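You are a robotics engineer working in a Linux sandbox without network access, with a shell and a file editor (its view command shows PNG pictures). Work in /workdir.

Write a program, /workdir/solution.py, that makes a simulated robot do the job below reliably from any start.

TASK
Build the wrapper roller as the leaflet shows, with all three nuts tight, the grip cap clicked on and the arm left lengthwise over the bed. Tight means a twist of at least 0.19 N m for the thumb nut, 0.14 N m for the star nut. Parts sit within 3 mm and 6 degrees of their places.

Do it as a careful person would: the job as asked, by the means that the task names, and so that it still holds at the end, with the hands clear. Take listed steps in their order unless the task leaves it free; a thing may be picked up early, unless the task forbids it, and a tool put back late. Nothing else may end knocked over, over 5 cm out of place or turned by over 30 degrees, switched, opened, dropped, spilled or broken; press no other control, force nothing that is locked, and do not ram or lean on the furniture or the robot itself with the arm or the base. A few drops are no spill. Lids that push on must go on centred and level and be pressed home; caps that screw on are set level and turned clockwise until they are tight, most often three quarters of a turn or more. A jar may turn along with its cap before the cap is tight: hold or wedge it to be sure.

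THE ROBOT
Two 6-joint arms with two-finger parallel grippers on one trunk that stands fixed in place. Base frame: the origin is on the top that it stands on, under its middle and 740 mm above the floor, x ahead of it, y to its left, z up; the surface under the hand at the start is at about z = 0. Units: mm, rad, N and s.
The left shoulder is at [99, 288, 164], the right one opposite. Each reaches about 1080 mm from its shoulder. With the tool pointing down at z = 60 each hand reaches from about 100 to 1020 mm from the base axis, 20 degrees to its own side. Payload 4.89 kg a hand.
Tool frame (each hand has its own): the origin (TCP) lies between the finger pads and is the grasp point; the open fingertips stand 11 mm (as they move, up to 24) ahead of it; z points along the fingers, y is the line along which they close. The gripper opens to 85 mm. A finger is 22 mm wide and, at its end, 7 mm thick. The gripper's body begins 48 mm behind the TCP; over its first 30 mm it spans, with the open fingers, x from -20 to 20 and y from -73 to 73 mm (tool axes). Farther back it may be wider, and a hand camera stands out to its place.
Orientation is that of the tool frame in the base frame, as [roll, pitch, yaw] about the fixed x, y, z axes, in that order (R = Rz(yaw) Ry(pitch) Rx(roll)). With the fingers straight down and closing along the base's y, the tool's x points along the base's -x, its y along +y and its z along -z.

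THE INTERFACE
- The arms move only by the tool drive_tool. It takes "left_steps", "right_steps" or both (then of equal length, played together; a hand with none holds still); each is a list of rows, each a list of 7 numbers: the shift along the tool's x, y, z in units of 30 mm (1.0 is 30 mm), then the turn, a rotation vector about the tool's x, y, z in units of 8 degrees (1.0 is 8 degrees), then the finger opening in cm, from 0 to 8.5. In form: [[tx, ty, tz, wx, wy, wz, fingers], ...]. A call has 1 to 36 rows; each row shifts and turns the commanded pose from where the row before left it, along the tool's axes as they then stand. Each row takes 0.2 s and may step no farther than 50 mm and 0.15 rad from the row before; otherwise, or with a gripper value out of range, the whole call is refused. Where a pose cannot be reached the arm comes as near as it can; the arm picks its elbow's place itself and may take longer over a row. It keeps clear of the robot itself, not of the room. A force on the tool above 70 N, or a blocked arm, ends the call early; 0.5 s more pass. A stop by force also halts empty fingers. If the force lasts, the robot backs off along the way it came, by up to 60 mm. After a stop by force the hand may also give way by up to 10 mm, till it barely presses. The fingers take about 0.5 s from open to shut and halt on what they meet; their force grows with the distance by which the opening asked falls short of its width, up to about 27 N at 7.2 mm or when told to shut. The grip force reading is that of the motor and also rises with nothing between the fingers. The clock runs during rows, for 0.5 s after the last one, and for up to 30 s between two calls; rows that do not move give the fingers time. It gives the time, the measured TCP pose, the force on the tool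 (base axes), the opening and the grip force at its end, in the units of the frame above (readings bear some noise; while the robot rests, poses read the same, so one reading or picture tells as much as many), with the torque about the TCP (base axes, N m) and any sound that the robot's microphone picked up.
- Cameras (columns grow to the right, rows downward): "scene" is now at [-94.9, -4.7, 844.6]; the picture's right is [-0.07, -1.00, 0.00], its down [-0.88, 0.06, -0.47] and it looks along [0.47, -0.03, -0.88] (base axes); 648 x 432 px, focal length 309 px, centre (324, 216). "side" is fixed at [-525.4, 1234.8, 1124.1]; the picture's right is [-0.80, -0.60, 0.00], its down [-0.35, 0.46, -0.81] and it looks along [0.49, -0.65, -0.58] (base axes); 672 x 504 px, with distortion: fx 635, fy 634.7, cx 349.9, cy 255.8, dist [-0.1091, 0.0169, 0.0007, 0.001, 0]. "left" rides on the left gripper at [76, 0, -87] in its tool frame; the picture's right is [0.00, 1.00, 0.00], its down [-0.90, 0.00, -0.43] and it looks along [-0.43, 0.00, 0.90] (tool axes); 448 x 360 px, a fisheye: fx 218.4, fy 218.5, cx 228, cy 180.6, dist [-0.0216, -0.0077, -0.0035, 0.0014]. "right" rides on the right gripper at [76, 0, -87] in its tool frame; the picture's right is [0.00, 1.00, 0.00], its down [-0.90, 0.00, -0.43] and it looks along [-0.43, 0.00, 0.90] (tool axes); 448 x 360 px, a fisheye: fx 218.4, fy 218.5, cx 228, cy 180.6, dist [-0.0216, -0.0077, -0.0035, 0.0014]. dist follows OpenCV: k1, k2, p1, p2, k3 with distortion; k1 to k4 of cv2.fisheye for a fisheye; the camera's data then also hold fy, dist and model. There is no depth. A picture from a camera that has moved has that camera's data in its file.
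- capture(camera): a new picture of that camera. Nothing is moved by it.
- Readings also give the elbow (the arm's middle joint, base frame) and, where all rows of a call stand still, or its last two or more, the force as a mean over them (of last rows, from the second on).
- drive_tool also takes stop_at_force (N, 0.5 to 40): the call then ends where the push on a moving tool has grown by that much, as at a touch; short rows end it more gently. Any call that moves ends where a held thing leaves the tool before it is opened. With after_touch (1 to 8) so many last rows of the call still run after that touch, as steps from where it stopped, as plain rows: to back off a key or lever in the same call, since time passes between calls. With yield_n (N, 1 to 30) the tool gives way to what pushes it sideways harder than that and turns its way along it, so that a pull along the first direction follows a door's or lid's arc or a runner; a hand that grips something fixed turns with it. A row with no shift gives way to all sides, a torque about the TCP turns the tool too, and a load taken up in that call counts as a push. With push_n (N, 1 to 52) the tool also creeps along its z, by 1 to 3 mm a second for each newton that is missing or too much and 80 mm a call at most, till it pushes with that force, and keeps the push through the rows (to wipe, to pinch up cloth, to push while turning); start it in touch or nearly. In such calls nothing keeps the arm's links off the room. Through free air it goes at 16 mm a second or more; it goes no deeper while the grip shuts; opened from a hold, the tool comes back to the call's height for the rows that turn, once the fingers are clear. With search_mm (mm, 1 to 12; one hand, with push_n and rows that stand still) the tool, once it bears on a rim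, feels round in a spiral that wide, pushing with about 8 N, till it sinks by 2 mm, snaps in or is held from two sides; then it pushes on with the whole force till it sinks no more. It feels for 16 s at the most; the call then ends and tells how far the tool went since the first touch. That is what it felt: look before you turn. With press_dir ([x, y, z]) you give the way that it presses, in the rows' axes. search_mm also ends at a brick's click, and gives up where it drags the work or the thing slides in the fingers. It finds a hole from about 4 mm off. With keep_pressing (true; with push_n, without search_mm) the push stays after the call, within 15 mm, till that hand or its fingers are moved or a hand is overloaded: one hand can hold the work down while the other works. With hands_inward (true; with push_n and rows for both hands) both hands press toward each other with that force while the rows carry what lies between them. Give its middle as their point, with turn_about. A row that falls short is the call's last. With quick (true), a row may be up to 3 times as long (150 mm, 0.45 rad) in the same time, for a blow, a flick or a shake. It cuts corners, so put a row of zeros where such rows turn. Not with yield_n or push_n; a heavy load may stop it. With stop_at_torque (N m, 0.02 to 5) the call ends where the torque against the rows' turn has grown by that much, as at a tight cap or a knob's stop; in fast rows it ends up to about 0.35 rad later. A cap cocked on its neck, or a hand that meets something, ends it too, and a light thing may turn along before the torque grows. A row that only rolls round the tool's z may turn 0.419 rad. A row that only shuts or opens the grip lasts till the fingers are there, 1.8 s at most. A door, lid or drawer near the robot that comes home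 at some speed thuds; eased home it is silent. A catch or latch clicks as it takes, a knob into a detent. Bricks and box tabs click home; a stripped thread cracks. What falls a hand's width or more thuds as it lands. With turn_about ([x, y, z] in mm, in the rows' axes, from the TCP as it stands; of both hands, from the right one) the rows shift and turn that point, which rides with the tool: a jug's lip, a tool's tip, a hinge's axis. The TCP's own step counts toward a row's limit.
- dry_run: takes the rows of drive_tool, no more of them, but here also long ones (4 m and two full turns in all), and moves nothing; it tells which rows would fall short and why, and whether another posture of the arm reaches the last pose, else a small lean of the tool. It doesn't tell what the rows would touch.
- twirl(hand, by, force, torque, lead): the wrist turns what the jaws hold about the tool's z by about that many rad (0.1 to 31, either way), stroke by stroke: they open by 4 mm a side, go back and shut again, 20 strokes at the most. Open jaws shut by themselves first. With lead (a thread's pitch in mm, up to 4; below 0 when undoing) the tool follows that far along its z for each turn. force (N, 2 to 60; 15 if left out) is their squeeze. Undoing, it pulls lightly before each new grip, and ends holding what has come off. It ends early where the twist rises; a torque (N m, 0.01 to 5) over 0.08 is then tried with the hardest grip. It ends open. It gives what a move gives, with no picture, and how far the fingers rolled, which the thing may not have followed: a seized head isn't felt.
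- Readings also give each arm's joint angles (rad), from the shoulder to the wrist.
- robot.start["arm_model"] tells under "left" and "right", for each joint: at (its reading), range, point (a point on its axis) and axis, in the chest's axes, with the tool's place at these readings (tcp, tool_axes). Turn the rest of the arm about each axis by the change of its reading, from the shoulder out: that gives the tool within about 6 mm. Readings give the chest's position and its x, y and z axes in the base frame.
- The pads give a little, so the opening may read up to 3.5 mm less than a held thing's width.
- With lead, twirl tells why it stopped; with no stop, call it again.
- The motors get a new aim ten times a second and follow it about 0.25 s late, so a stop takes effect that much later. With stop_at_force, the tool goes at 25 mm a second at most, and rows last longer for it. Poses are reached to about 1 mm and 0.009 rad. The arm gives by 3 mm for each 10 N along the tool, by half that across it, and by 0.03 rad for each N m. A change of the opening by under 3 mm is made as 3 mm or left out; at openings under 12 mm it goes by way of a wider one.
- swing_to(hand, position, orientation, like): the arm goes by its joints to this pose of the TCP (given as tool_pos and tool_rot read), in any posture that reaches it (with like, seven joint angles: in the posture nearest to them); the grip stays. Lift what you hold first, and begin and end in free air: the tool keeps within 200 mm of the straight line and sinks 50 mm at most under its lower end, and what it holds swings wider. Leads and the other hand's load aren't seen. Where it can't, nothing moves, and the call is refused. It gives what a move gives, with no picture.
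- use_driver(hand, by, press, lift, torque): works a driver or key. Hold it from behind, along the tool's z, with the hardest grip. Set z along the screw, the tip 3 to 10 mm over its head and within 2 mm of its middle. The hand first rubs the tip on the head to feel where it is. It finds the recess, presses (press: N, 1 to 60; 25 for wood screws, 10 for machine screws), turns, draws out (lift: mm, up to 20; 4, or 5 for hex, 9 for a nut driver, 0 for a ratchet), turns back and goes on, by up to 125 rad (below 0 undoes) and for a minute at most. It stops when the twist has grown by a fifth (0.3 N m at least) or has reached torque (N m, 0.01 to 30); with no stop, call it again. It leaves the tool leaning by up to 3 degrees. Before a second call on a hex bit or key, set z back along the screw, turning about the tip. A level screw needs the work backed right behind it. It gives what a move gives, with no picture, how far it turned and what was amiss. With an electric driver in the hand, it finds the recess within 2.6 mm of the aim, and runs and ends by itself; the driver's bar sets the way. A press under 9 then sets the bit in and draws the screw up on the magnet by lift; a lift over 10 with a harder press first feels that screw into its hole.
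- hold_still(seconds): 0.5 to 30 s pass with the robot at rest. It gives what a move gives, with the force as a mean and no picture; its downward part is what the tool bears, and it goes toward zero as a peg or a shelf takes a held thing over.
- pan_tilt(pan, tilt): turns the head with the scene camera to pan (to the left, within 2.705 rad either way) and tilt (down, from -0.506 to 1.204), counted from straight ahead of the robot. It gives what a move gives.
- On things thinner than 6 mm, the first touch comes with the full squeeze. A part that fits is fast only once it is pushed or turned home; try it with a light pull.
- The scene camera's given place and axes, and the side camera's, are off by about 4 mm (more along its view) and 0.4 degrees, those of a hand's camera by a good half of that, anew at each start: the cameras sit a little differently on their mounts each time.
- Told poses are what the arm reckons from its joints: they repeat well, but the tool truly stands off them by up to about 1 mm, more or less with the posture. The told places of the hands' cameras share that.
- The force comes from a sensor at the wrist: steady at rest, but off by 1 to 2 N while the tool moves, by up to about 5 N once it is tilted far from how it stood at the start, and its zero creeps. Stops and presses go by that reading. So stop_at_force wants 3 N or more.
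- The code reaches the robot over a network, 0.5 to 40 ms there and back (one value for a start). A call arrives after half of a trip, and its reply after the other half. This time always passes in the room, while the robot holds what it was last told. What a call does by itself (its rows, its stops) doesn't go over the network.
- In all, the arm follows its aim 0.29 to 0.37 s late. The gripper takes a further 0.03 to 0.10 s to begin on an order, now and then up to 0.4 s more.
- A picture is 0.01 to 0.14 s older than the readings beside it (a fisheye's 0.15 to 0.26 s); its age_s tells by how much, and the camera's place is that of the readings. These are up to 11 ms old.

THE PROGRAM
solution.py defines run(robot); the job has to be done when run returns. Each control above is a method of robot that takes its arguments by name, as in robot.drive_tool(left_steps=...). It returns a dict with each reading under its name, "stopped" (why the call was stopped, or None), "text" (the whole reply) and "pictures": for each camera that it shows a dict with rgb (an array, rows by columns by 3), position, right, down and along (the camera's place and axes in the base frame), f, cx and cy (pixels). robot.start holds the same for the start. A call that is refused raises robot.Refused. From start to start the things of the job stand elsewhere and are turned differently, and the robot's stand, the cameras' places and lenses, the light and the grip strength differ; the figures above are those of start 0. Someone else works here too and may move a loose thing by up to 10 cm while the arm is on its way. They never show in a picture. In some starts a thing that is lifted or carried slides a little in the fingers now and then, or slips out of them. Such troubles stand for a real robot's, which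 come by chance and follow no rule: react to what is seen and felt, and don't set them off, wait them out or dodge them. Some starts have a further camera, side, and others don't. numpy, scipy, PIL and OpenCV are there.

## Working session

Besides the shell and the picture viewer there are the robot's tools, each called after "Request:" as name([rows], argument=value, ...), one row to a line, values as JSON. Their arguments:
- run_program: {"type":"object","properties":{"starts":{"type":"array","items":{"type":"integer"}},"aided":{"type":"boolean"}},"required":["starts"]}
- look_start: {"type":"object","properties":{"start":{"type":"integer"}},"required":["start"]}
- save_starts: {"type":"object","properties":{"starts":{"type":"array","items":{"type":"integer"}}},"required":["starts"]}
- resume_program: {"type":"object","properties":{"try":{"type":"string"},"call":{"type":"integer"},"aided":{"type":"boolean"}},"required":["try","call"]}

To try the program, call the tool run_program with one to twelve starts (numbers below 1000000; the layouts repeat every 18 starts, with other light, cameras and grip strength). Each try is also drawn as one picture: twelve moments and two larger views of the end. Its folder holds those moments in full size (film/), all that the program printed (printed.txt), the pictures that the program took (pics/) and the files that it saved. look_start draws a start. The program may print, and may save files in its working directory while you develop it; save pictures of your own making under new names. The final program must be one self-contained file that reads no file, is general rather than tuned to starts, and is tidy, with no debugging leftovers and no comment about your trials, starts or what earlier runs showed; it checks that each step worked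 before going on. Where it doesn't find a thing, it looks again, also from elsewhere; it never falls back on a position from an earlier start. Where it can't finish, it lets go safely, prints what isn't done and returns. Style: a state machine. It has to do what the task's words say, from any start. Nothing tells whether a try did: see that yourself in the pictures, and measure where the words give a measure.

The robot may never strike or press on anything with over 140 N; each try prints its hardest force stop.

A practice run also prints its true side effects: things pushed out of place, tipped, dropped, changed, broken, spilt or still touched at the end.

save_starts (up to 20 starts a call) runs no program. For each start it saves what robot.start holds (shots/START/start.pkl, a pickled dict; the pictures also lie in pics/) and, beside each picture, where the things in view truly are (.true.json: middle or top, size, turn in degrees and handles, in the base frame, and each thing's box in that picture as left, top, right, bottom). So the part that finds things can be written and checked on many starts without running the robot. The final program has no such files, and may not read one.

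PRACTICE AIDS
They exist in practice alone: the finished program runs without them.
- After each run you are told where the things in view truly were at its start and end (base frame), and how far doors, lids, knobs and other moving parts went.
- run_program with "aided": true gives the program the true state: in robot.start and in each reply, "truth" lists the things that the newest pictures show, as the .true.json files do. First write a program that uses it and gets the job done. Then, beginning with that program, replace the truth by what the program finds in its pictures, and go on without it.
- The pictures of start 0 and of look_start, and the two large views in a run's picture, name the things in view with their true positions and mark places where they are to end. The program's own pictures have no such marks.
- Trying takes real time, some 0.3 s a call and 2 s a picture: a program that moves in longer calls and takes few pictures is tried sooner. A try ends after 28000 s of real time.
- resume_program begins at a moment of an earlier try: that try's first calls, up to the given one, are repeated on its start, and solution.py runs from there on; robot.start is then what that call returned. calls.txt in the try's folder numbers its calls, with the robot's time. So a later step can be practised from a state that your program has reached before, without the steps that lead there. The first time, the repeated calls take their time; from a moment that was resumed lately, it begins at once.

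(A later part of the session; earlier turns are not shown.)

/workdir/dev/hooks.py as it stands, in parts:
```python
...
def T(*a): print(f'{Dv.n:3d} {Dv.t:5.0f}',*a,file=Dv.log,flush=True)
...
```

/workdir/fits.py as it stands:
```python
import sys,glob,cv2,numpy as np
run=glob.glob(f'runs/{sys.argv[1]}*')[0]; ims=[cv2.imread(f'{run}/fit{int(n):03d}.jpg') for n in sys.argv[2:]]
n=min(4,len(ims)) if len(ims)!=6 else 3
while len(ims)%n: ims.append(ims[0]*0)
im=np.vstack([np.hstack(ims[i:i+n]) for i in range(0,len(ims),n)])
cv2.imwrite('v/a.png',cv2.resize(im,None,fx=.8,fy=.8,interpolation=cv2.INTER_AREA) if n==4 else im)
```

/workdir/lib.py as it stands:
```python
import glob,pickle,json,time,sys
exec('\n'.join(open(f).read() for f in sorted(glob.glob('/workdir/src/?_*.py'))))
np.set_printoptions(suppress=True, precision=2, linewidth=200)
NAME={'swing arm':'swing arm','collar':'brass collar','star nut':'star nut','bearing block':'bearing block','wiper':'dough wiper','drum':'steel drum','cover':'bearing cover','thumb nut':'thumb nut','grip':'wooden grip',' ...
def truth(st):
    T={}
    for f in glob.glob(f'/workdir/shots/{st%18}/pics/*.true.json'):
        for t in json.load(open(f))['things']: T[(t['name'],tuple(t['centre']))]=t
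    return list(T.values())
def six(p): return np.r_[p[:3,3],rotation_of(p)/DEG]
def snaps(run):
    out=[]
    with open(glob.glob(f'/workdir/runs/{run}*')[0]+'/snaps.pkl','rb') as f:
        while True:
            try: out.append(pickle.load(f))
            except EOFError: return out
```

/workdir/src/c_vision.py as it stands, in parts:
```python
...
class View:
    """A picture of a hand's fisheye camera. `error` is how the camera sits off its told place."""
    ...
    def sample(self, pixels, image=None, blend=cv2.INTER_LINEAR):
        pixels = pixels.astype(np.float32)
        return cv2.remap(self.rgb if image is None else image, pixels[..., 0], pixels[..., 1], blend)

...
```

```bash
cd /workdir && ls runs runs/007_start0 runs/007_start0/pics | head -120; cat runs/007_start0/trace.txt | tail -40; cat runs/009*/trace.txt; cat dev/x1.py
```

```text
runs:
002_start0
003_start0
004_start0
005_start0
006_start0
006_start1
006_start11
006_start14
006_start2
006_start4
007_start0
008_start0
009_start0

runs/007_start0:
calls.txt
film
film.png
fit001.jpg
fit002.jpg
fit003.jpg
fit004.jpg
fit005.jpg
fit006.jpg
fit007.jpg
fit008.jpg
fit009.jpg
fit010.jpg
fit011.jpg
fit012.jpg
fit013.jpg
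fit014.jpg
fit015.jpg
fit016.jpg
fit017.jpg
fit018.jpg
pics
printed.txt
snaps.pkl
solution.py
trace.txt

runs/007_start0/pics:
000_left.json
000_left.png
000_right.json
000_right.png
000_scene.json
000_scene.png
000_side.json
000_side.png
006_left.json
006_left.png
009_left.json
009_left.png
011_left.json
011_left.png
014_left.json
014_left.png
016_left.json
016_left.png
019_left.json
019_left.png
023_right.json
023_right.png
025_right.json
025_right.png
028_right.json
028_right.png
030_right.json
030_right.png
033_right.json
033_right.png
035_right.json
035_right.png
040_right.json
040_right.png
043_right.json
043_right.png
047_right.json
047_right.png
050_right.json
050_right.png
054_right.json
054_right.png
057_right.json
057_right.png
064_left.json
064_left.png
067_left.json
067_left.png
071_left.json
071_left.png
074_left.json
074_left.png
078_left.json
078_left.png
081_left.json
081_left.png
085_left.json
085_left.png
090_left.json
090_left.png
094_left.json
094_left.png
  0     0 SURVEY
 28    48 CALIBRATE
 46    77    fit 1 find_mount q=0.76 seen=0.72 d= [-0.68 -0.23 -0.   -0.    0.   -0.26] at [217.9  173.26  12.  ] -92.0
 46    77    fit 2 find_mount q=0.76 seen=0.84 d= [-0.04  0.33  0.   -0.    0.   -0.12] at [215.28 172.81  12.  ] -91.9
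 46    77    fit 3 find_mount q=0.81 seen=0.91 d= [-0.22 -0.06  0.   -0.    0.   -0.14] at [214.07 171.63  12.  ] -91.9
 46    77    fit 4 find_mount q=0.78 seen=0.54 d= [-0.19 -0.32  0.   -0.   -0.   -0.1 ] at [215.48 167.67  12.  ] -91.9
 46    77    fit 5 find_mount q=0.79 seen=0.93 d= [ 0.04  0.1  -0.   -0.    0.   -0.13] at [218.29 167.59  12.  ] -91.9
 46    77    fit 6 find_mount q=0.74 seen=0.93 d= [-0.2   0.21 -0.   -0.    0.   -0.05] at [218.98 169.27  12.  ] -91.8
 46    77    fit 7 find_mount q=0.77 seen=1.00 d= [-0.02 -0.03 -0.65 -0.23 -0.18 -0.04] at [216.59 170.42  11.35] -91.9 mount [-2.14  0.86  1.42 -0.27  0.09  0.06]
 66   111    fit 8 find_mount q=0.71 seen=0.95 d= [-0.78 -0.4   0.   -0.    0.   -0.33] at [216.69 172.61  11.35] -91.3
 66   111    fit 9 find_mount q=0.73 seen=0.61 d= [-0.6   0.66  0.   -0.   -0.   -0.45] at [215.68 172.19  11.35] -91.4
 66   111    fit 10 find_mount q=0.66 seen=0.67 d= [-0.45 -0.07  0.   -0.   -0.   -0.56] at [215.02 170.36  11.35] -91.5
 66   111    fit 11 find_mount q=0.75 seen=0.93 d= [ 0.02 -0.48  0.   -0.   -0.    0.34] at [218.14 168.36  11.35] -91.6
 66   111    fit 12 find_mount q=0.77 seen=0.86 d= [ 0.26 -0.59  0.    0.   -0.    0.35] at [219.66 168.92  11.35] -91.6
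 66   111    fit 13 find_mount q=0.67 seen=0.55 d= [ 0.6  -0.26  0.    0.   -0.    0.53] at [219.6  170.93  11.35] -91.4
 66   111    fit 14 find_mount q=0.72 seen=1.00 d= [ 0.04  0.27  0.6  -0.13 -0.16 -0.35] at [217.71 170.48  11.94] -91.8 mount [ 2.32 -0.16  0.47 -0.05 -0.03  0.31]
 66   111 loose [('swing', 216, 25, 0.7), ('colla', 491, 348, 0.83), ('colla', 326, 274, 0.81), ('colla', 418, 463, 0.78), ('star ', 185, -291, 0.85), ('beari', 550, 384, 0.78), ('beari', 260, 301, 0.77), ('wiper', 289, -454, 0.93), ('drum', 472, -303, 0.68), ('cover', 257, 467, 0.84), ('cover', 317, 398, 0.83), ('thumb', 252, -265, 0.83), ('thumb', 379, -308, 0.83), ('grip', 427, 394, 0.79), ('cap', 237, 396, 0.86)]
 66   111 ===== 0 lower pivot collar
 67   111 PLAN left part [491.42 347.55  -0.  ] grasp [ 0.   0.  25.2  0.   0.   0. ] pick [  8.31 416.43  -0.     0.   -23.31] goal [ 0.  0.  0.  0.  0. 75.] cpu 0.2
 67   111 PICK
 68   124    l drive 23  [491.3, 348.2, 85.6] F [-0.1, 0.2, 0.7] M [-0.03, -0.01, 0.0] w 48.4  
 69   124    fit 15 pick q=0.83 seen=1.00 d= [-0.02 -0.34  0.   -0.   -0.    0.  ] at [490.52 347.22   0.  ] -15.0
 70   125    l drive 5  [490.3, 347.2, 57.4] F [0.1, -0.3, 0.3] M [0.03, 0.03, 0.0] w 48.4  
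 71   128    l drive 8 {'stop_at_force': 8} [490.8, 347.5, 24.5] F [-0.8, -0.3, 0.6] M [0.06, -0.11, -0.02] w 48.4  
 72   129    l drive 3  [490.8, 347.5, 24.5] F [-0.7, 0.3, 0.7] M [0.01, -0.09, -0.02] w 31.2  
 73   129    fit 16 pick q=0.90 seen=0.77 d= [-0.13  0.49  0.   -0.   -0.   -0.  ] at [490.39 347.71   0.  ] -15.0
 74   131    l drive 8  [490.5, 346.8, 84.7] F [-0.3, 0.3, -0.9] M [-0.04, -0.03, -0.02] w 31.2  
 74   131 CARRY
 75   135 INSERT
 76   135    fit 17 check_hold q=0.79 seen=0.77 d= [ 0.38  0.55  0.   -0.    0.   -0.  ] at [398.53 181.97  92.2 ] -11.2
 76   135    fit 18 locate q=0.78 seen=0.79 d= [ 0.06  0.08  0.   -0.    0.    0.22] at [397.68 183.98   0.12] -85.7
 77   137    l drive 6  [398.4, 183.5, 90.1] F [-0.7, 0.4, -0.5] M [-0.06, -0.09, 0.01] w 31.2  
 78   144    l drive 32 {'stop_at_force': 5} [398.2, 182.9, 34.4] F [0.3, -0.1, -0.2] M [0.01, 0.03, 0.0] w 31.2 stopped in row 31 (left hand): the force on the tool changed by as much as was asked; the commanded pose now lies on the row's line, as far along as the tool got {'stopped in row 31 (left hand)': "the force on the tool changed by as much as was asked; the commanded pose now lies on the row's line, as far along as the tool got"}
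 79   147    l drive 2 {'push_n': 6, 'search_mm': 3} [398.7, 183.4, 34.0] F [-2.8, 1.2, -0.5] M [0.01, 0.16, 0.0] w 29.6 stopped in row 2 (left hand): the force on the tool passed its limit at 118 N (the readings are from after the stop); the commanded pose is now the measured one {'the left tool went since the first touch': [0.4, 0.5, -0.3], 'stops so far': '1, the hardest at 118 N', 'stopped in row 2 (left hand)': 'the force on the tool passed its limit at 118 N (the readings are from after the stop); the commanded pose is now the measured one'}
 80   147    l drive 4 {'stop_at_force': 5} [397.9, 183.6, 37.3] F [-2.0, 0.7, 1.6] M [0.2, 0.03, -0.03] w 29.6 stopped in row 1 (left hand): the force on the tool passed its limit at 70 N (the readings are from after the stop); the commanded pose is now the measured one {'stops so far': '2, the hardest at 118 N', 'stopped in row 1 (left hand)': 'the force on the tool passed its limit at 70 N (the readings are from after the stop); the commanded pose is now the measured one'}
 81   148    l drive 2 {'push_n': 6, 'search_mm': 3} [398.6, 183.4, 34.3] F [-1.0, 0.9, -0.3] M [-0.09, -0.09, 0.0] w 29.6 stopped in row 2 (left hand): the force on the tool passed its limit at 74 N (the readings are from after the stop); the commanded pose is now the measured one {'stops so far': '3, the hardest at 118 N', 'stopped in row 2 (left hand)': 'the force on the tool passed its limit at 74 N (the readings are from after the stop); the commanded pose is now the measured one'}
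 82   149    l drive 4 {'stop_at_force': 5} [398.4, 183.5, 38.1] F [-2.1, 2.1, 2.8] M [0.08, -0.03, -0.02] w 29.6 stopped in row 1 (left hand): the force on the tool passed its limit at 70 N (the readings are from after the stop); the commanded pose is now the measured one {'stops so far': '4, the hardest at 118 N', 'stopped in row 1 (left hand)': 'the force on the tool passed its limit at 70 N (the readings are from after the stop); the commanded pose is now the measured one'}
 83   150    l drive 2 {'push_n': 6, 'search_mm': 3} [397.9, 184.4, 34.6] F [-2.4, 1.0, 0.8] M [-0.01, 0.02, 0.0] w 29.6 stopped in row 2 (left hand): the force on the tool passed its limit at 115 N (the readings are from after the stop); the commanded pose is now the measured one {'stops so far': '5, the hardest at 118 N', 'stopped in row 2 (left hand)': 'the force on the tool passed its limit at 115 N (the readings are from after the stop); the commanded pose is now the measured one'}
 83   150   !! Setback the lower pivot collar stuck 5 mm above its seat
 83   150 RECOVER
 77     0 offset 1.0 0
 78   138    l drive 3  [399.4, 183.5, 94.2] F [-0.8, 0.4, -0.9] M [-0.06, -0.11, 0.0] w 31.2  
 79   140    l drive 5  [398.9, 183.6, 80.0] F [-0.3, 0.2, -0.7] M [-0.02, -0.04, -0.01] w 31.2  
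 80   141    l drive 9 {'stop_at_force': 5} [399.4, 183.4, 73.1] F [-0.5, 0.4, -0.2] M [-0.04, -0.07, 0.0] w 31.2 row 5: TOUCH 
 81   150    l drive 2 {'push_n': 6, 'search_mm': 3} [398.8, 183.0, 35.4] F [-0.2, 0.3, 0.5] M [-0.06, -0.01, 0.0] w 29.6 row 2: it sank and bears again, or is held from two sides [cmd=meas] {'the left tool went since the first touch': [-0.3, -0.5, -28.5]}
 82   152    l drive 8  [398.4, 182.9, 94.4] F [-0.2, -0.1, -0.4] M [0.01, -0.02, -0.02] w 29.6  
 82   152 offset -1.0 0
 83   153    l drive 3  [397.7, 183.8, 94.3] F [0.1, 0.1, -0.8] M [-0.01, 0.02, -0.02] w 29.6  
 84   155    l drive 5  [396.8, 183.7, 79.7] F [-0.4, -0.4, -0.5] M [0.04, -0.05, 0.0] w 29.6  
 85   156    l drive 9 {'stop_at_force': 5} [397.4, 183.5, 73.6] F [-0.6, 0.4, 0.1] M [-0.07, -0.08, -0.01] w 29.6 row 6: TOUCH 
 86   163    l drive 2 {'push_n': 6, 'search_mm': 3} [399.2, 182.9, 34.9] F [-0.4, -0.4, 0.4] M [0.04, -0.06, -0.01] w 29.6 row 2: it sank and bears again, or is held from two sides [cmd=meas] {'the left tool went since the first touch': [1.9, -0.5, -38.6]}
 87   165    l drive 8  [398.6, 183.0, 94.2] F [0.0, -0.3, -1.0] M [0.04, 0.0, -0.02] w 29.6  
 87   165 offset 0 1.0
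 88   167    l drive 3  [398.8, 184.2, 94.1] F [-0.1, -0.1, -0.6] M [0.0, -0.02, -0.01] w 29.6  
 89   168    l drive 5  [397.7, 185.2, 80.1] F [-0.1, 0.0, 0.1] M [-0.04, -0.03, 0.0] w 29.6  
 90   170    l drive 9 {'stop_at_force': 5} [398.1, 184.6, 73.1] F [0.4, -0.1, 0.3] M [-0.01, 0.03, -0.02] w 29.6 row 6: TOUCH 
 91   177    l drive 2 {'push_n': 6, 'search_mm': 3} [399.3, 183.0, 34.6] F [-0.9, 0.5, 0.3] M [-0.08, -0.12, 0.01] w 29.6 row 2: it sank and bears again, or is held from two sides [cmd=meas] {'the left tool went since the first touch': [0.9, -1.4, -38.6]}
 92   179    l drive 8  [399.3, 183.1, 93.9] F [-0.9, 0.0, -1.4] M [0.02, -0.13, -0.01] w 29.6  
 92   179 offset 0 -1.0
 93   180    l drive 3  [398.3, 182.1, 94.6] F [-0.4, -0.1, -0.8] M [0.03, -0.06, -0.02] w 29.6  
 94   182    l drive 5  [397.7, 182.9, 80.1] F [-0.4, 0.0, -0.8] M [-0.01, -0.05, -0.01] w 29.6  
 95   184    l drive 9 {'stop_at_force': 5} [398.8, 182.9, 65.3] F [-0.3, 0.4, 0.0] M [-0.06, -0.05, 0.0] w 29.6  
 96   186    l drive 6  [398.8, 183.1, 94.5] F [0.1, 0.3, -0.8] M [-0.06, 0.02, -0.01] w 29.6  
 96   186 offset 1.6 0
 97   187    l drive 3  [399.4, 183.1, 94.2] F [-0.1, 0.1, -0.8] M [-0.02, -0.03, 0.0] w 29.6  
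 98   189    l drive 5  [399.8, 183.8, 79.6] F [0.0, 0.5, -0.3] M [-0.07, 0.0, -0.01] w 29.6  
 99   190    l drive 9 {'stop_at_force': 5} [399.7, 183.4, 71.6] F [-0.1, -0.8, 0.0] M [0.0, 0.05, -0.02] w 29.6 row 6: TOUCH 
100   201    l drive 2 {'push_n': 6, 'search_mm': 3} [398.0, 183.8, 33.8] F [-1.2, -0.6, 1.7] M [0.0, -0.09, 0.0] w 29.6 row 2: LIMIT 89 N [cmd=meas] {'the left tool went since the first touch': [-1.4, 0.6, -0.8], 'stops so far': '1, the hardest at 89 N'}
101   203    l drive 8  [398.2, 183.3, 94.4] F [-0.4, 0.3, -1.2] M [-0.05, -0.06, -0.02] w 29.6  {'stops so far': '1, the hardest at 89 N'}
101   203 offset 0 -2.0
102   204    l drive 3  [398.0, 181.5, 94.1] F [-0.6, 1.2, -1.3] M [-0.16, -0.07, -0.02] w 29.6  {'stops so far': '1, the hardest at 89 N'}
103   206    l drive 5  [398.2, 181.4, 79.8] F [-0.4, 0.4, -0.4] M [-0.06, -0.04, 0.0] w 29.6  {'stops so far': '1, the hardest at 89 N'}
104   207    l drive 9 {'stop_at_force': 5} [398.6, 181.5, 72.3] F [0.1, -0.9, 0.9] M [0.1, -0.03, -0.01] w 29.6 row 6: TOUCH {'stops so far': '1, the hardest at 89 N'}
105   214    l drive 2 {'push_n': 6, 'search_mm': 3} [398.2, 183.0, 34.1] F [-0.8, 0.1, -0.2] M [0.01, -0.05, -0.01] w 29.6 row 2: LIMIT 78 N [cmd=meas] {'the left tool went since the first touch': [-0.4, 1.4, -38.3], 'stops so far': '2, the hardest at 89 N'}
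106   216    l drive 8  [398.0, 182.7, 94.3] F [-0.3, 0.2, -1.1] M [-0.03, -0.04, 0.0] w 29.6  {'stops so far': '2, the hardest at 89 N'}
def experiment(job,state):
    h=job.hands[0]; Dv.state='INSERT'; h.opening=0; Dv.n=77
    p=h.pose.copy()
    for dx,dy in ((1.0,0),(-1.0,0),(0,1.0),(0,-1.0),(1.6,0),(0,-2.0)):
        T('offset',dx,dy)
        h.move(shift(dx,dy,4)@p,0.3); h.move(shift(dx,dy,-10)@p,0.15)
        if h.feel(shift(dx,dy,-25)@p,5,2):
            h.drive([],push_n=6,search_mm=3)
        h.move(shift(z=p[2,3]+4-h.pose[2,3])@h.pose,0.3)
```

```bash
cd /workdir && cat lay.py; python3 lay.py | head -60; python3 - <<'E'
from lib import *
for t in truth(0): print(t)
E
```

```text
import json,glob,pickle,numpy as np
for i in range(18):
    T={}
    for f in glob.glob(f'shots/{i}/pics/*.true.json'):
        for t in json.load(open(f))['things']:
            T[(t['name'],tuple(t['centre']))]=t
    s=pickle.load(open(f'shots/{i}/start.pkl','rb'))
    print('==',i,len(T),s['left_tool_pos'],s['left_tool_rot'],s['right_tool_pos'],s['right_tool_rot'],s['head pan, tilt'], s['arm_model']['left']['point'][0],s['arm_model']['right']['point'][0], s['chest position'], s['pictures']['scene']['position'],s['pictures']['scene']['f'],s['pictures']['left']['f'])
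    print('   '+'; '.join(f"{k[0].split()[-1]} {int(k[1][0])},{int(k[1][1])},{int(k[1][2])} y{int(t['yaw'])}" for k,t in sorted(T.items())))
== 0 16 [640.8, 451.6, 284.7] [3.142, 0.0, -3.141] [551.7, -100.3, 255.5] [3.142, 0.0, 3.141] [-0.072, 1.077] [60.0, 420.0, 0.0] [60.0, -420.0, 0.0] [0.0, -0.0, 164.1] [-94.9  -4.7 844.6] 308.6 218.4
   block 261,300,13 y-173; block 549,383,13 y-52; cover 256,466,5 y-112; cover 317,399,5 y28; collar 325,274,4 y-171; collar 417,461,4 y170; collar 490,347,4 y-50; wiper 289,-455,13 y-11; cap 235,394,8 y74; bed 408,29,30 y-86; nut 183,-291,9 y-158; drum 471,-303,27 y15; arm 216,24,61 y-92; nut 251,-265,8 y74; nut 378,-307,8 y61; grip 426,394,38 y149
== 1 16 [513.3, 227.5, 305.9] [-3.141, 0.0, -3.14] [487.8, -277.1, 247.1] [3.142, 0.0, 3.142] [-0.175, 1.114] [60.0, 420.0, 0.0] [60.0, -420.0, 0.0] [-0.1, -0.1, 164.0] [-98.2 -10.9 842.2] 318.9 218.4
   block 82,19,13 y110; block 364,170,13 y127; cover 263,237,5 y-119; cover 481,149,5 y19; collar 243,164,4 y-163; collar 416,218,4 y-31; collar 417,150,4 y119; wiper 120,-95,13 y105; cap 143,198,8 y159; bed 365,-122,30 y-86; nut 314,-603,9 y84; drum 493,-490,27 y12; arm 213,-161,61 y-90; nut 253,-512,8 y-113; nut 286,-419,8 y130; grip 322,348,38 y-172
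== 2 16 [636.2, 476.9, 307.2] [3.141, 0.0, 3.141] [546.3, -128.4, 331.3] [-3.142, 0.0, -3.142] [0.056, 1.042] [60.0, 420.0, 0.0] [60.0, -420.0, 0.0] [-0.2, -0.1, 163.9] [-92.4   3.7 846.8] 261.6 218.4
   block 252,336,13 y168; block 467,282,13 y82; cover 445,489,5 y84; cover 512,361,5 y-171; collar 135,288,4 y-68; collar 386,288,4 y-95; collar 644,293,4 y-80; wiper 225,-419,13 y148; cap 195,407,8 y144; bed 419,27,30 y87; nut 375,-416,9 y167; drum 546,-288,27 y-32; arm 257,104,61 y-94; nut 345,-306,8 y-73; nut 426,-280,8 y-4; grip 399,364,38 y95
== 3 16 [522.2, 206.2, 299.3] [-3.14, 0.0, -3.14] [537.4, -161.1, 251.6] [3.142, 0.0, -3.141] [-0.199, 1.119] [60.0, 420.0, 0.0] [60.0, -420.0, 0.0] [0.0, 0.1, 164.1] [-98.9 -12.3 841.8] 265.6 218.4
   block 358,198,13 y-156; block 396,272,13 y62; cover 129,210,5 y114; cover 317,245,5 y-72; collar 189,295,4 y80; collar 464,196,4 y-76; collar 523,245,4 y6; wiper 304,-468,13 y114; cap 241,397,8 y179; bed 402,-65,30 y-93; nut 371,-440,9 y89; drum 489,-396,27 y-17; arm 254,-30,61 y-91; nut 321,-357,8 y107; nut 327,-298,8 y20; grip 500,305,38 y39
== 4 16 [405.9, 441.3, 269.7] [-3.14, 0.0, -3.138] [385.2, 49.6, 295.2] [-3.14, 0.0, -3.141] [0.211, 1.107] [60.0, 420.0, 0.0] [60.0, -420.0, 0.0] [0.1, 0.1, 163.8] [-98.2  13.2 842.5] 323.3 218.4
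   block 404,488,13 y24; block 422,313,13 y-28; cover 274,552,5 y160; cover 569,450,5 y154; collar 199,303,4 y168; collar 333,571,4 y-61; collar 342,482,4 y109; wiper 117,-234,13 y104; cap 269,388,8 y5; bed 365,76,30 y-92; nut 313,-394,9 y-111; drum 461,-244,27 y11; arm 169,100,61 y-96; nut 306,-152,8 y-121; nut 366,-219,8 y83; grip 318,318,38 y115
== 5 16 [662.8, 383.3, 282.6] [3.142, 0.0, 3.142] [583.5, -263.0, 293.6] [3.141, 0.001, -3.141] [-0.03, 1.089] [60.0, 420.0, 0.0] [60.0, -420.0, 0.0] [0.1, 0.1, 163.9] [-95.5  -1.9 843.8] 284.5 218.4
   block 187,165,13 y90; block 193,-72,13 y-159; cover 164,107,5 y120; cover 341,247,5 y-107; collar 435,257,4 y-63; collar 595,244,4 y72; collar 599,315,4 y24; wiper 205,-328,13 y92; cap 331,372,8 y-90; bed 411,-18,30 y-87; nut 374,-424,9 y-36; drum 474,-423,27 y15; arm 263,-61,61 y-90; nut 334,-302,8 y-62; nut 408,-280,8 y57; grip 403,430,38 y-148
== 6 16 [634.7, 367.7, 319.0] [-3.141, 0.0, 3.141] [555.8, -75.4, 345.4] [3.141, 0.0, 3.142] [-0.07, 1.18] [60.0, 420.0, 0.0] [60.0, -420.0, 0.0] [-0.1, -0.1, 164.0] [-102.2   -4.1  838.2] 303.6 218.4
   block 135,-18,13 y-105; block 389,238,13 y-76; cover 418,301,5 y-143; cover 583,391,5 y-19; collar 243,256,4 y-148; collar 315,404,4 y23; collar 527,319,4 y50; wiper 43,-133,13 y-37; cap 219,195,8 y70; bed 365,-10,30 y-90; nut 312,-438,9 y-33; drum 419,-356,27 y-3; arm 211,2,61 y-88; nut 300,-270,8 y1; nut 351,-313,8 y-146; grip 256,350,38 y66
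== 7 16 [648.4, 328.2, 261.1] [-3.142, 0.0, -3.141] [658.5, -266.5, 269.4] [-3.141, 0.0, 3.142] [-0.195, 1.03] [60.0, 420.0, 0.0] [60.0, -420.0, 0.0] [0.0, 0.1, 164.0] [-92.9 -13.3 847.6] 282.1 218.4
   block 184,129,13 y46; block 491,371,13 y171; cover 474,170,5 y65; cover 548,253,5 y-37; collar 341,302,4 y-173; collar 345,418,4 y-34; collar 445,360,4 y-105; wiper 210,-419,13 y-96; cap 250,187,8 y92; bed 415,-60,30 y-90; nut 364,-531,9 y-112; drum 495,-392,27 y7; arm 221,-71,61 y-75; nut 281,-311,8 y149; nut 358,-288,8 y113; grip 417,250,38 y-171
== 8 16 [511.4, 230.8, 291.0] [-3.141, 0.0, 3.142] [531.1, -180.8, 304.6] [3.142, 0.0, 3.14] [-0.002, 1.059] [60.0, 420.0, 0.0] [60.0, -420.0, 0.0] [0.1, -0.1, 164.1] [-9.360e+01 -1.000e-01  8.457e+02] 307.5 218.4
   block 236,225,13 y-113; block 502,292,13 y-22; cover 290,268,5 y147; cover 293,175,5 y99; collar 186,233,4 y85; collar 434,419,4 y139; collar 462,234,4 y104; wiper 306,-294,13 y169; cap 466,340,8 y-21; bed 410,-49,30 y-89; nut 365,-481,9 y-119; drum 493,-409,27 y9; arm 213,-58,61 y-82; nut 328,-357,8 y-26; nut 413,-332,8 y-65; grip 566,227,38 y-6
== 9 16 [519.7, 328.1, 331.1] [3.142, 0.0, 3.141] [555.4, -81.0, 341.7] [3.142, 0.0, -3.142] [-0.019, 1.091] [60.0, 420.0, 0.0] [60.0, -420.0, 0.0] [-0.1, 0.2, 164.1] [-95.7  -1.2 843.6] 287.3 218.4
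   block 161,53,13 y154; block 450,256,13 y68; cover 240,315,5 y-145; cover 393,444,5 y-151; collar 214,126,4 y24; collar 217,244,4 y8; collar 534,346,4 y-23; wiper 262,-372,13 y-7; cap 324,409,8 y-107; bed 422,-13,30 y-87; nut 208,-444,9 y-143; drum 501,-409,27 y-1; arm 263,-75,61 y-92; nut 409,-321,8 y139; nut 482,-275,8 y-86; grip 399,237,38 y-146
== 10 16 [488.6, 352.2, 308.5] [-3.141, 0.0, -3.14] [559.6, -44.6, 341.1] [3.142, 0.0, -3.141] [0.075, 1.063] [60.0, 420.0, 0.0] [60.0, -420.0, 0.0] [0.0, -0.2, 163.8] [-94.    4.9 845.4] 269.6 218.4
   block 305,498,13 y166; block 424,359,13 y-70; cover 225,289,5 y-127; cover 552,473,5 y-89; collar 206,381,4 y-138; collar 401,308,4 y-104; collar 549,375,4 y-73; wiper 231,-384,13 y4; cap 355,449,8 y-23; bed 414,46,30 y-84; nut 323,-264,9 y179; drum 479,-329,27 y-1; arm 252,84,61 y-85; nut 372,-206,8 y-3; nut 406,-264,8 y18; grip 359,363,38 y-157
== 11 16 [470.3, -64.8, 254.2] [3.141, 0.0, 3.142] [338.9, -902.5, 251.0] [3.141, 0.001, 3.141] [-0.452, 1.073] [60.0, 420.0, 0.0] [60.0, -420.0, 0.0] [0.1, 0.0, 163.8] [-101.1  -28.6  844.7] 277.2 218.4
   block 483,-8,13 y-79; block 506,74,13 y26; cover 274,31,5 y-8; cover 282,147,5 y-73; collar 229,-79,4 y136; collar 332,91,4 y-144; collar 646,25,4 y133; wiper 257,-647,13 y74; cap 119,137,8 y-79; bed 424,-254,30 y-89; nut 428,-652,9 y-15; drum 540,-601,27 y-24; arm 224,-295,61 y-75; nut 257,-496,8 y-81; nut 314,-506,8 y114; grip 363,202,38 y176
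== 12 16 [537.8, 160.8, 303.6] [3.141, 0.0, 3.141] [454.8, -328.8, 313.0] [-3.141, 0.001, 3.141] [-0.065, 1.14] [60.0, 420.0, 0.0] [60.0, -420.0, 0.0] [-0.0, -0.0, 164.0] [-99.3  -3.9 840.5] 309.8 218.4
   block 293,238,13 y58; block 385,338,13 y8; cover 468,341,5 y-175; cover 497,203,5 y-94; collar 63,-60,4 y72; collar 379,390,4 y-128; collar 507,151,4 y-41; wiper 98,-254,13 y17; cap 59,86,8 y-136; bed 366,-92,30 y-94; nut 314,-446,9 y-10; drum 389,-477,27 y12; arm 224,-94,61 y-89; nut 292,-336,8 y-52; nut 377,-329,8 y-96; grip 201,377,38 y-65
== 13 16 [518.3, 215.6, 273.6] [-3.141, 0.0, 3.141] [568.3, -241.7, 328.0] [-3.141, 0.002, 3.142] [-0.162, 1.035] [60.0, 420.0, 0.0] [60.0, -420.0, 0.0] [0.1, -0.1, 164.0] [-92.7 -11.  847.4] 265.6 218.4
   block 399,376,13 y-84; block 626,230,13 y20; cover 479,214,5 y12; cover 508,429,5 y141; collar 271,214,4 y-170; collar 335,240,4 y-29; collar 339,301,4 y32; wiper 248,-381,13 y35; cap 370,181,8 y-65; bed 406,-55,30 y-94; nut 381,-415,9 y-75; drum 452,-380,27 y2; arm 250,-95,61 y-93; nut 342,-306,8 y107; nut 358,-354,8 y-100; grip 406,243,38 y-5
== 14 16 [502.6, 249.1, 320.9] [3.141, 0.0, 3.142] [487.7, -276.9, 286.0] [3.14, 0.002, 3.141] [-0.188, 1.176] [60.0, 420.0, 0.0] [60.0, -420.0, 0.0] [0.1, 0.2, 163.9] [-102.9  -10.9  838.4] 283.4 218.4
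   block 35,125,13 y-119; block 293,187,13 y-143; cover 247,374,5 y103; cover 358,277,5 y-54; collar 98,213,4 y-130; collar 141,105,4 y-96; collar 331,420,4 y-94; wiper 283,-462,13 y-32; cap 22,262,8 y-123; bed 302,-53,30 y-92; nut 150,-508,9 y90; drum 429,-410,27 y19; arm 133,-94,61 y-83; nut 172,-324,8 y-135; nut 230,-363,8 y-100; grip 474,334,38 y61
== 15 16 [470.3, -65.7, 263.2] [-3.14, 0.0, 3.142] [375.9, -562.2, 288.5] [-3.14, 0.0, -3.141] [-0.487, 1.049] [60.0, 420.0, 0.0] [60.0, -420.0, 0.0] [-0.1, 0.1, 164.1] [-100.7  -31.4  846.4] 277.7 218.4
   block 76,-98,13 y62; block 476,144,13 y63; cover 60,-162,5 y177; cover 261,-18,5 y1; collar 345,117,4 y-80; collar 474,-5,4 y34; collar 563,96,4 y83; wiper 274,-593,13 y-50; cap 246,168,8 y-112; bed 400,-270,30 y-89; nut 323,-691,9 y174; drum 534,-604,27 y-15; arm 221,-274,61 y-79; nut 420,-518,8 y-82; nut 453,-598,8 y-167; grip 399,44,38 y23
== 16 16 [616.8, 435.3, 270.3] [3.142, 0.0, -3.141] [623.4, -199.5, 245.4] [-3.141, 0.0, -3.14] [-0.058, 1.127] [60.0, 420.0, 0.0] [60.0, -420.0, 0.0] [0.1, -0.1, 164.0] [-98.3  -3.5 841.3] 329.0 218.4
   block 138,81,13 y74; block 422,225,13 y103; cover 237,268,5 y-132; cover 473,410,5 y-67; collar 46,96,4 y157; collar 305,199,4 y-166; collar 522,221,4 y-5; wiper 206,-312,13 y-34; cap 296,388,8 y172; bed 401,-59,30 y-91; nut 268,-422,9 y-120; drum 509,-413,27 y-11; arm 219,-75,61 y-96; nut 326,-302,8 y-138; nut 431,-388,8 y-92; grip 344,272,38 y151
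== 17 16 [469.8, 485.3, 291.6] [3.141, 0.001, -3.141] [472.0, 46.7, 286.2] [-3.141, 0.0, -3.142] [0.106, 1.14] [60.0, 420.0, 0.0] [60.0, -420.0, 0.0] [-0.1, 0.0, 164.1] [-99.5   6.5 840.6] 270.4 218.4
   block 338,408,13 y-9; block 510,279,13 y142; cover 341,486,5 y-17; cover 524,332,5 y-109; collar 133,299,4 y-112; collar 172,235,4 y164; collar 500,382,4 y2; wiper 102,-263,13 y26; cap 414,325,8 y27; bed 413,34,30 y-94; nut 490,-454,9 y-92; drum 547,-304,27 y-20; arm 236,33,61 y-86; nut 266,-165,8 y-77; nut 410,-200,8 y-113; grip 235,510,38 y158
{'name': 'roller bed', 'centre': [408.0, 29.0, 30.0], 'size': [380.0, 150.0, 61.0], 'yaw': -86.0, 'tilt': 0, 'foot_top_z': [0.0, 61.0], 'box': [0, -24, 132, 105]}
{'name': 'swing arm', 'centre': [216.0, 24.0, 61.0], 'size': [322.0, 70.0, 115.0], 'yaw': -92.0, 'tilt': 0, 'foot_top_z': [4.0, 119.0]}
{'name': 'brass collar', 'centre': [325.0, 274.0, 4.0], 'size': [32.0, 32.0, 8.0], 'yaw': -171.0, 'tilt': 0, 'foot_top_z': [0.0, 8.0], 'box': [117, -31, 144, -10]}
{'name': 'brass collar', 'centre': [490.0, 347.0, 4.0], 'size': [32.0, 32.0, 8.0], 'yaw': -50.0, 'tilt': 0, 'foot_top_z': [0.0, 8.0], 'box': [153, 35, 175, 56]}
{'name': 'brass collar', 'centre': [417.0, 461.0, 4.0], 'size': [32.0, 32.0, 8.0], 'yaw': 170.0, 'tilt': 0, 'foot_top_z': [0.0, 8.0], 'box': [223, -5, 243, 12]}
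{'name': 'bearing block', 'centre': [261.0, 300.0, 13.0], 'size': [14.0, 22.0, 27.0], 'yaw': -173.0, 'tilt': 0, 'foot_top_z': [0.0, 27.0], 'box': [137, -48, 154, -40]}
{'name': 'bearing cover', 'centre': [317.0, 399.0, 5.0], 'size': [16.0, 64.0, 10.0], 'yaw': 28.0, 'tilt': 0, 'foot_top_z': [0.0, 10.0], 'box': [175, -47, 215, -25]}
{'name': 'bearing block', 'centre': [549.0, 383.0, 13.0], 'size': [14.0, 22.0, 27.0], 'yaw': -52.0, 'tilt': 0, 'foot_top_z': [0.0, 27.0], 'box': [174, 68, 193, 85]}
{'name': 'bearing cover', 'centre': [256.0, 466.0, 5.0], 'size': [16.0, 64.0, 10.0], 'yaw': -112.0, 'tilt': 0, 'foot_top_z': [0.0, 10.0], 'box': [224, -56, 239, -47]}
{'name': 'dough wiper', 'centre': [289.0, -455.0, 13.0], 'size': [130.0, 14.0, 26.0], 'yaw': -11.0, 'tilt': 0, 'foot_top_z': [0.0, 26.0]}
{'name': 'steel drum', 'centre': [471.0, -303.0, 27.0], 'size': [39.0, 39.0, 199.0], 'yaw': 15.0, 'tilt': 90, 'foot_top_z': [7.0, 48.0]}
{'name': 'wooden grip', 'centre': [426.0, 394.0, 38.0], 'size': [32.0, 32.0, 75.0], 'yaw': 149.0, 'tilt': 0, 'foot_top_z': [0.0, 75.0], 'box': [166, -15, 204, 21]}
{'name': 'thumb nut', 'centre': [251.0, -265.0, 8.0], 'size': [27.0, 27.0, 15.0], 'yaw': 74.0, 'tilt': 0, 'foot_top_z': [0.0, 15.0]}
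{'name': 'thumb nut', 'centre': [378.0, -307.0, 8.0], 'size': [27.0, 27.0, 15.0], 'yaw': 61.0, 'tilt': 0, 'foot_top_z': [0.0, 15.0]}
{'name': 'star nut', 'centre': [183.0, -291.0, 9.0], 'size': [32.0, 32.0, 17.0], 'yaw': -158.0, 'tilt': 0, 'foot_top_z': [0.0, 17.0]}
{'name': 'grip cap', 'centre': [235.0, 394.0, 8.0], 'size': [24.0, 24.0, 15.0], 'yaw': 74.0, 'tilt': 0, 'foot_top_z': [0.0, 15.0]}
```

View /workdir/start0/pics/000_scene.png

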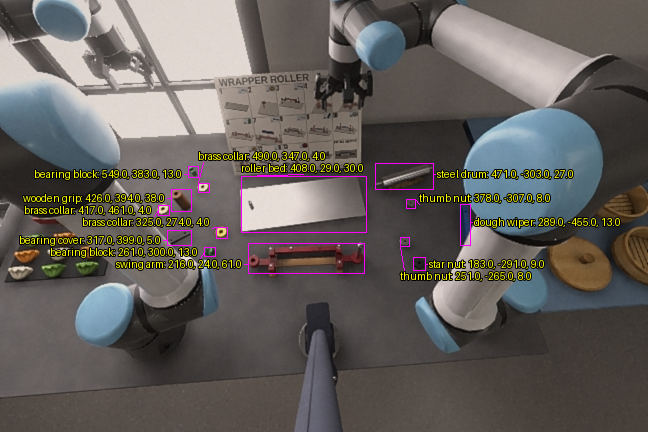

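```bash
cd /workdir && cat >> lib.py <<'E'
def picture(run,n):
    f=glob.glob(f'/workdir/runs/{run}*/pics/{n:03d}_*.png')[0]
    d=json.load(open(f[:-4]+'.json')); d['rgb']=cv2.imread(f)[:,:,::-1].copy(); return d
E
cat runs/007_start0/pics/094_left.json; echo; python3 - <<'E'
import cv2,numpy as np
ims=[cv2.resize(cv2.imread(f'runs/007_start0/pics/{n}_left.png'),None,fx=1.6,fy=1.6,interpolation=cv2.INTER_CUBIC) for n in('090','094')]
cv2.imwrite('v/b.png',np.hstack(ims))
E
python3 fits.py 007 15 16 17 18
```

```text
{"position": [324.8, 197.1, 203.1], "right": [0.1987, 0.9801, -0.0028], "down": [0.8843, -0.178, 0.4316], "along": [0.4225, -0.0881, -0.9021], "f": 218.4, "cx": 228.0, "cy": 180.6, "fy": 218.5, "dist": [-0.0216, -0.0077, -0.0035, 0.0014], "model": "fisheye", "age_s": 0.227}
```

View /workdir/v/b.png

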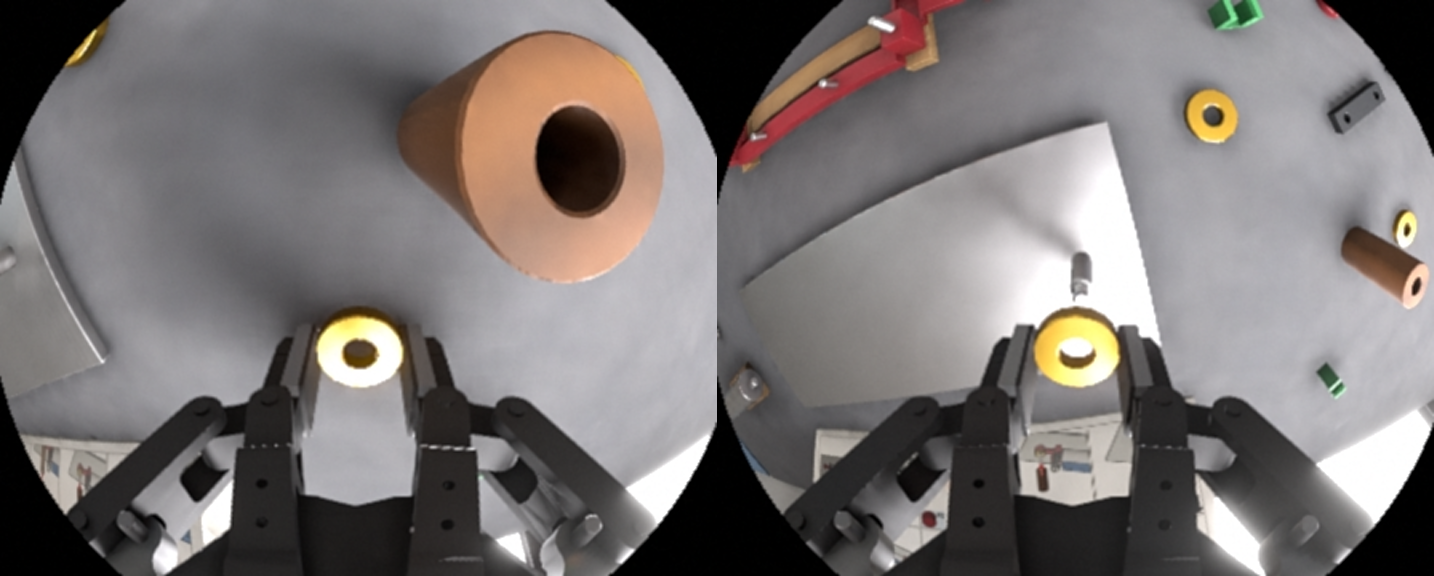

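View /workdir/v/a.png

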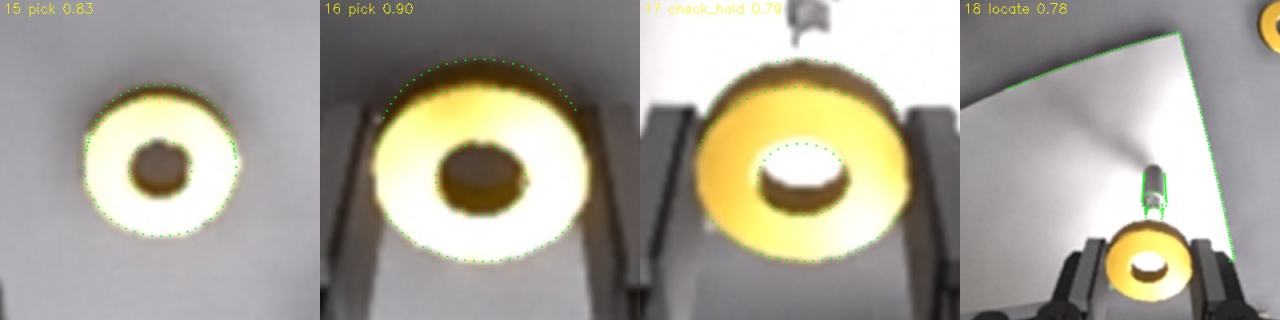

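```bash
cd /workdir && cat > t1.py <<'E'
from lib import *
S={(d['state'],d['n']):d for d in snaps('007')}
d=S[('INSERT',75)]; mount=d['hands'][0][0]
v=View(picture('007',94),31.2,mount); v0=View(picture('007',90),31.2,mount)
def prof(v,p,n):
    off=np.arange(-4,4.1,1.0); n=np.array(n,float); n/=np.linalg.norm(n)
    print(v.sample((np.array(p)+off[:,None]*n)[None],blend=cv2.INTER_NEAREST)[0].mean(1).round())
g=v.rgb.mean(2)
for y in (90,110,130,150,170,190): 
    r=g[y,235:290]; i=235+np.argmin(np.diff(r)); print(y,i,g[y,i-4:i+6].round())
for x in (60,100,140,180,220):
    r=g[70:180,x]; i=70+np.argmax(np.diff(r)); print(x,i,g[i-4:i+6,x].round())
print(v0.rgb[219,192:206].T.round()); print(v0.rgb[219,244:258].T.round()); print(v0.rgb[219,210:240].mean(1).round())
print(v.rgb[217,192:206].T.round()); print(v.rgb[217,244:258].T.round()); print(v.rgb[219,210:240].mean(1).round())
print(g[155:192:2,218:237].round().astype(int))
E
python3 t1.py
```

```text
90 246 [225. 225. 228. 229. 213. 173. 134. 124. 128. 130.]
110 252 [255. 255. 254. 255. 222. 166. 136. 136. 139. 140.]
130 257 [255. 254. 254. 255. 248. 171. 137. 138. 142. 144.]
150 263 [255. 255. 255. 255. 208. 157. 148. 150. 151. 151.]
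170 267 [255. 254. 254. 255. 230. 164. 147. 150. 151. 152.]
190 271 [254. 255. 254. 255. 246. 195. 159. 154. 156. 158.]
60 149 [ 84.  81.  76.  76.  95. 124. 138. 137. 135. 135.]
100 127 [ 82.  77.  72.  75. 109. 156. 160. 157. 156. 156.]
140 108 [ 71.  67.  62.  59.  81. 132. 162. 163. 158. 157.]
180 93 [ 86.  81.  76.  74.  87. 123. 156. 166. 165. 163.]
220 81 [ 76.  71.  69.  76. 113. 158. 181. 187. 187. 189.]
[[ 53.  65.  88. 107. 116. 154. 215. 255. 255. 255. 255. 255. 255. 255.]
 [ 43.  54.  76.  93.  99. 136. 201. 255. 255. 254. 255. 255. 255. 255.]
 [ 36.  47.  69.  82.  79. 101. 151. 202. 201. 205. 210. 216. 221. 226.]]
[[255. 255. 255. 255. 255. 255. 255. 204. 118.  81.  73.  63.  66.  80.]
 [255. 255. 255. 254. 255. 255. 255. 195. 103.  63.  56.  47.  51.  70.]
 [255. 255. 253. 250. 244. 227. 207. 137.  58.  33.  34.  31.  39.  60.]]
[250. 250. 247. 208. 129.  62.  53.  64.  67.  67.  67.  68.  66.  66.  66.  66.  65.  65.  67.  70.  71.  69.  66.  59.  78. 139. 220. 245. 252. 254.]
[[ 51.  46.  70.  99. 108. 130. 174. 218. 231. 235. 238. 243. 249. 251.]
 [ 48.  43.  66.  95. 100. 111. 143. 177. 184. 185. 187. 191. 197. 201.]
 [ 49.  43.  66.  92.  89.  82.  84.  87.  76.  70.  69.  71.  75.  78.]]
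[[255. 255. 255. 255. 255. 253. 197. 123.  77.  63.  59.  57.  67.  90.]
 [255. 255. 249. 243. 237. 225. 168.  99.  60.  51.  50.  50.  61.  85.]
 [145. 137. 124. 115. 111. 113.  83.  48.  36.  42.  46.  49.  61.  85.]]
[192. 210. 228. 215. 162. 150. 212. 254. 255. 254. 255. 254. 254. 255. 255. 255. 255. 254. 254. 255. 255. 255. 255. 243. 175. 134. 176. 225. 231. 232.]
[[169 168 169 171 175 184 196 207 216 228 242 253 255 255 255 255 255 255 255]
 [182 178 175 175 173 168 167 162 156 158 170 184 208 242 255 255 255 255 254]
 [200 196 193 181 156 131 110  97  92  90  88  89 106 143 197 249 255 255 254]
 [221 221 215 180 138 109 103 100  98  96  95  97 101 113 147 207 255 255 254]
 [246 247 236 183 132 107 103 102  99  98  96  99 106 118 138 173 227 255 255]
 [255 255 255 197 141 113 108 108 105 103 101 105 112 125 138 163 219 255 255]
 [255 255 255 193 136 114 112 110 109 107 106 107 115 125 139 163 219 255 255]
 [255 255 254 165 113 114 116 114 112 110 109 110 115 126 139 165 221 255 255]
 [255 255 253 166 114 116 116 116 113 110 109 111 116 125 138 164 220 255 255]
 [254 255 255 166 120 127 135 139 137 133 129 124 124 129 138 161 217 255 255]
 [255 255 254 171 138 151 157 164 169 185 213 222 221 206 174 171 219 255 255]
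 [255 255 237 160 123 129 137 153 160 156 153 170 200 232 253 246 255 255 254]
 [255 255 224 149 116 141 172 170 160 151 147 147 157 199 255 255 255 255 253]
 [255 255 246 149  98 126 157 157 150 143 138 142 157 200 255 255 254 254 254]
 [255 255 255 215 167 141 136 139 157 174 172 149 150 193 254 255 255 255 254]
 [255 255 255 255 198 162 210 251 255 255 255 255 254 254 255 255 255 255 255]
 [255 254 255 255 195 179 255 255 255 255 255 254 254 254 255 255 255 255 255]
 [255 255 255 255 255 255 255 255 254 255 255 255 255 255 255 255 254 254 255]
 [254 244 223 213 190 167 161 168 187 209 217 230 247 255 255 255 255 255 255]]
```

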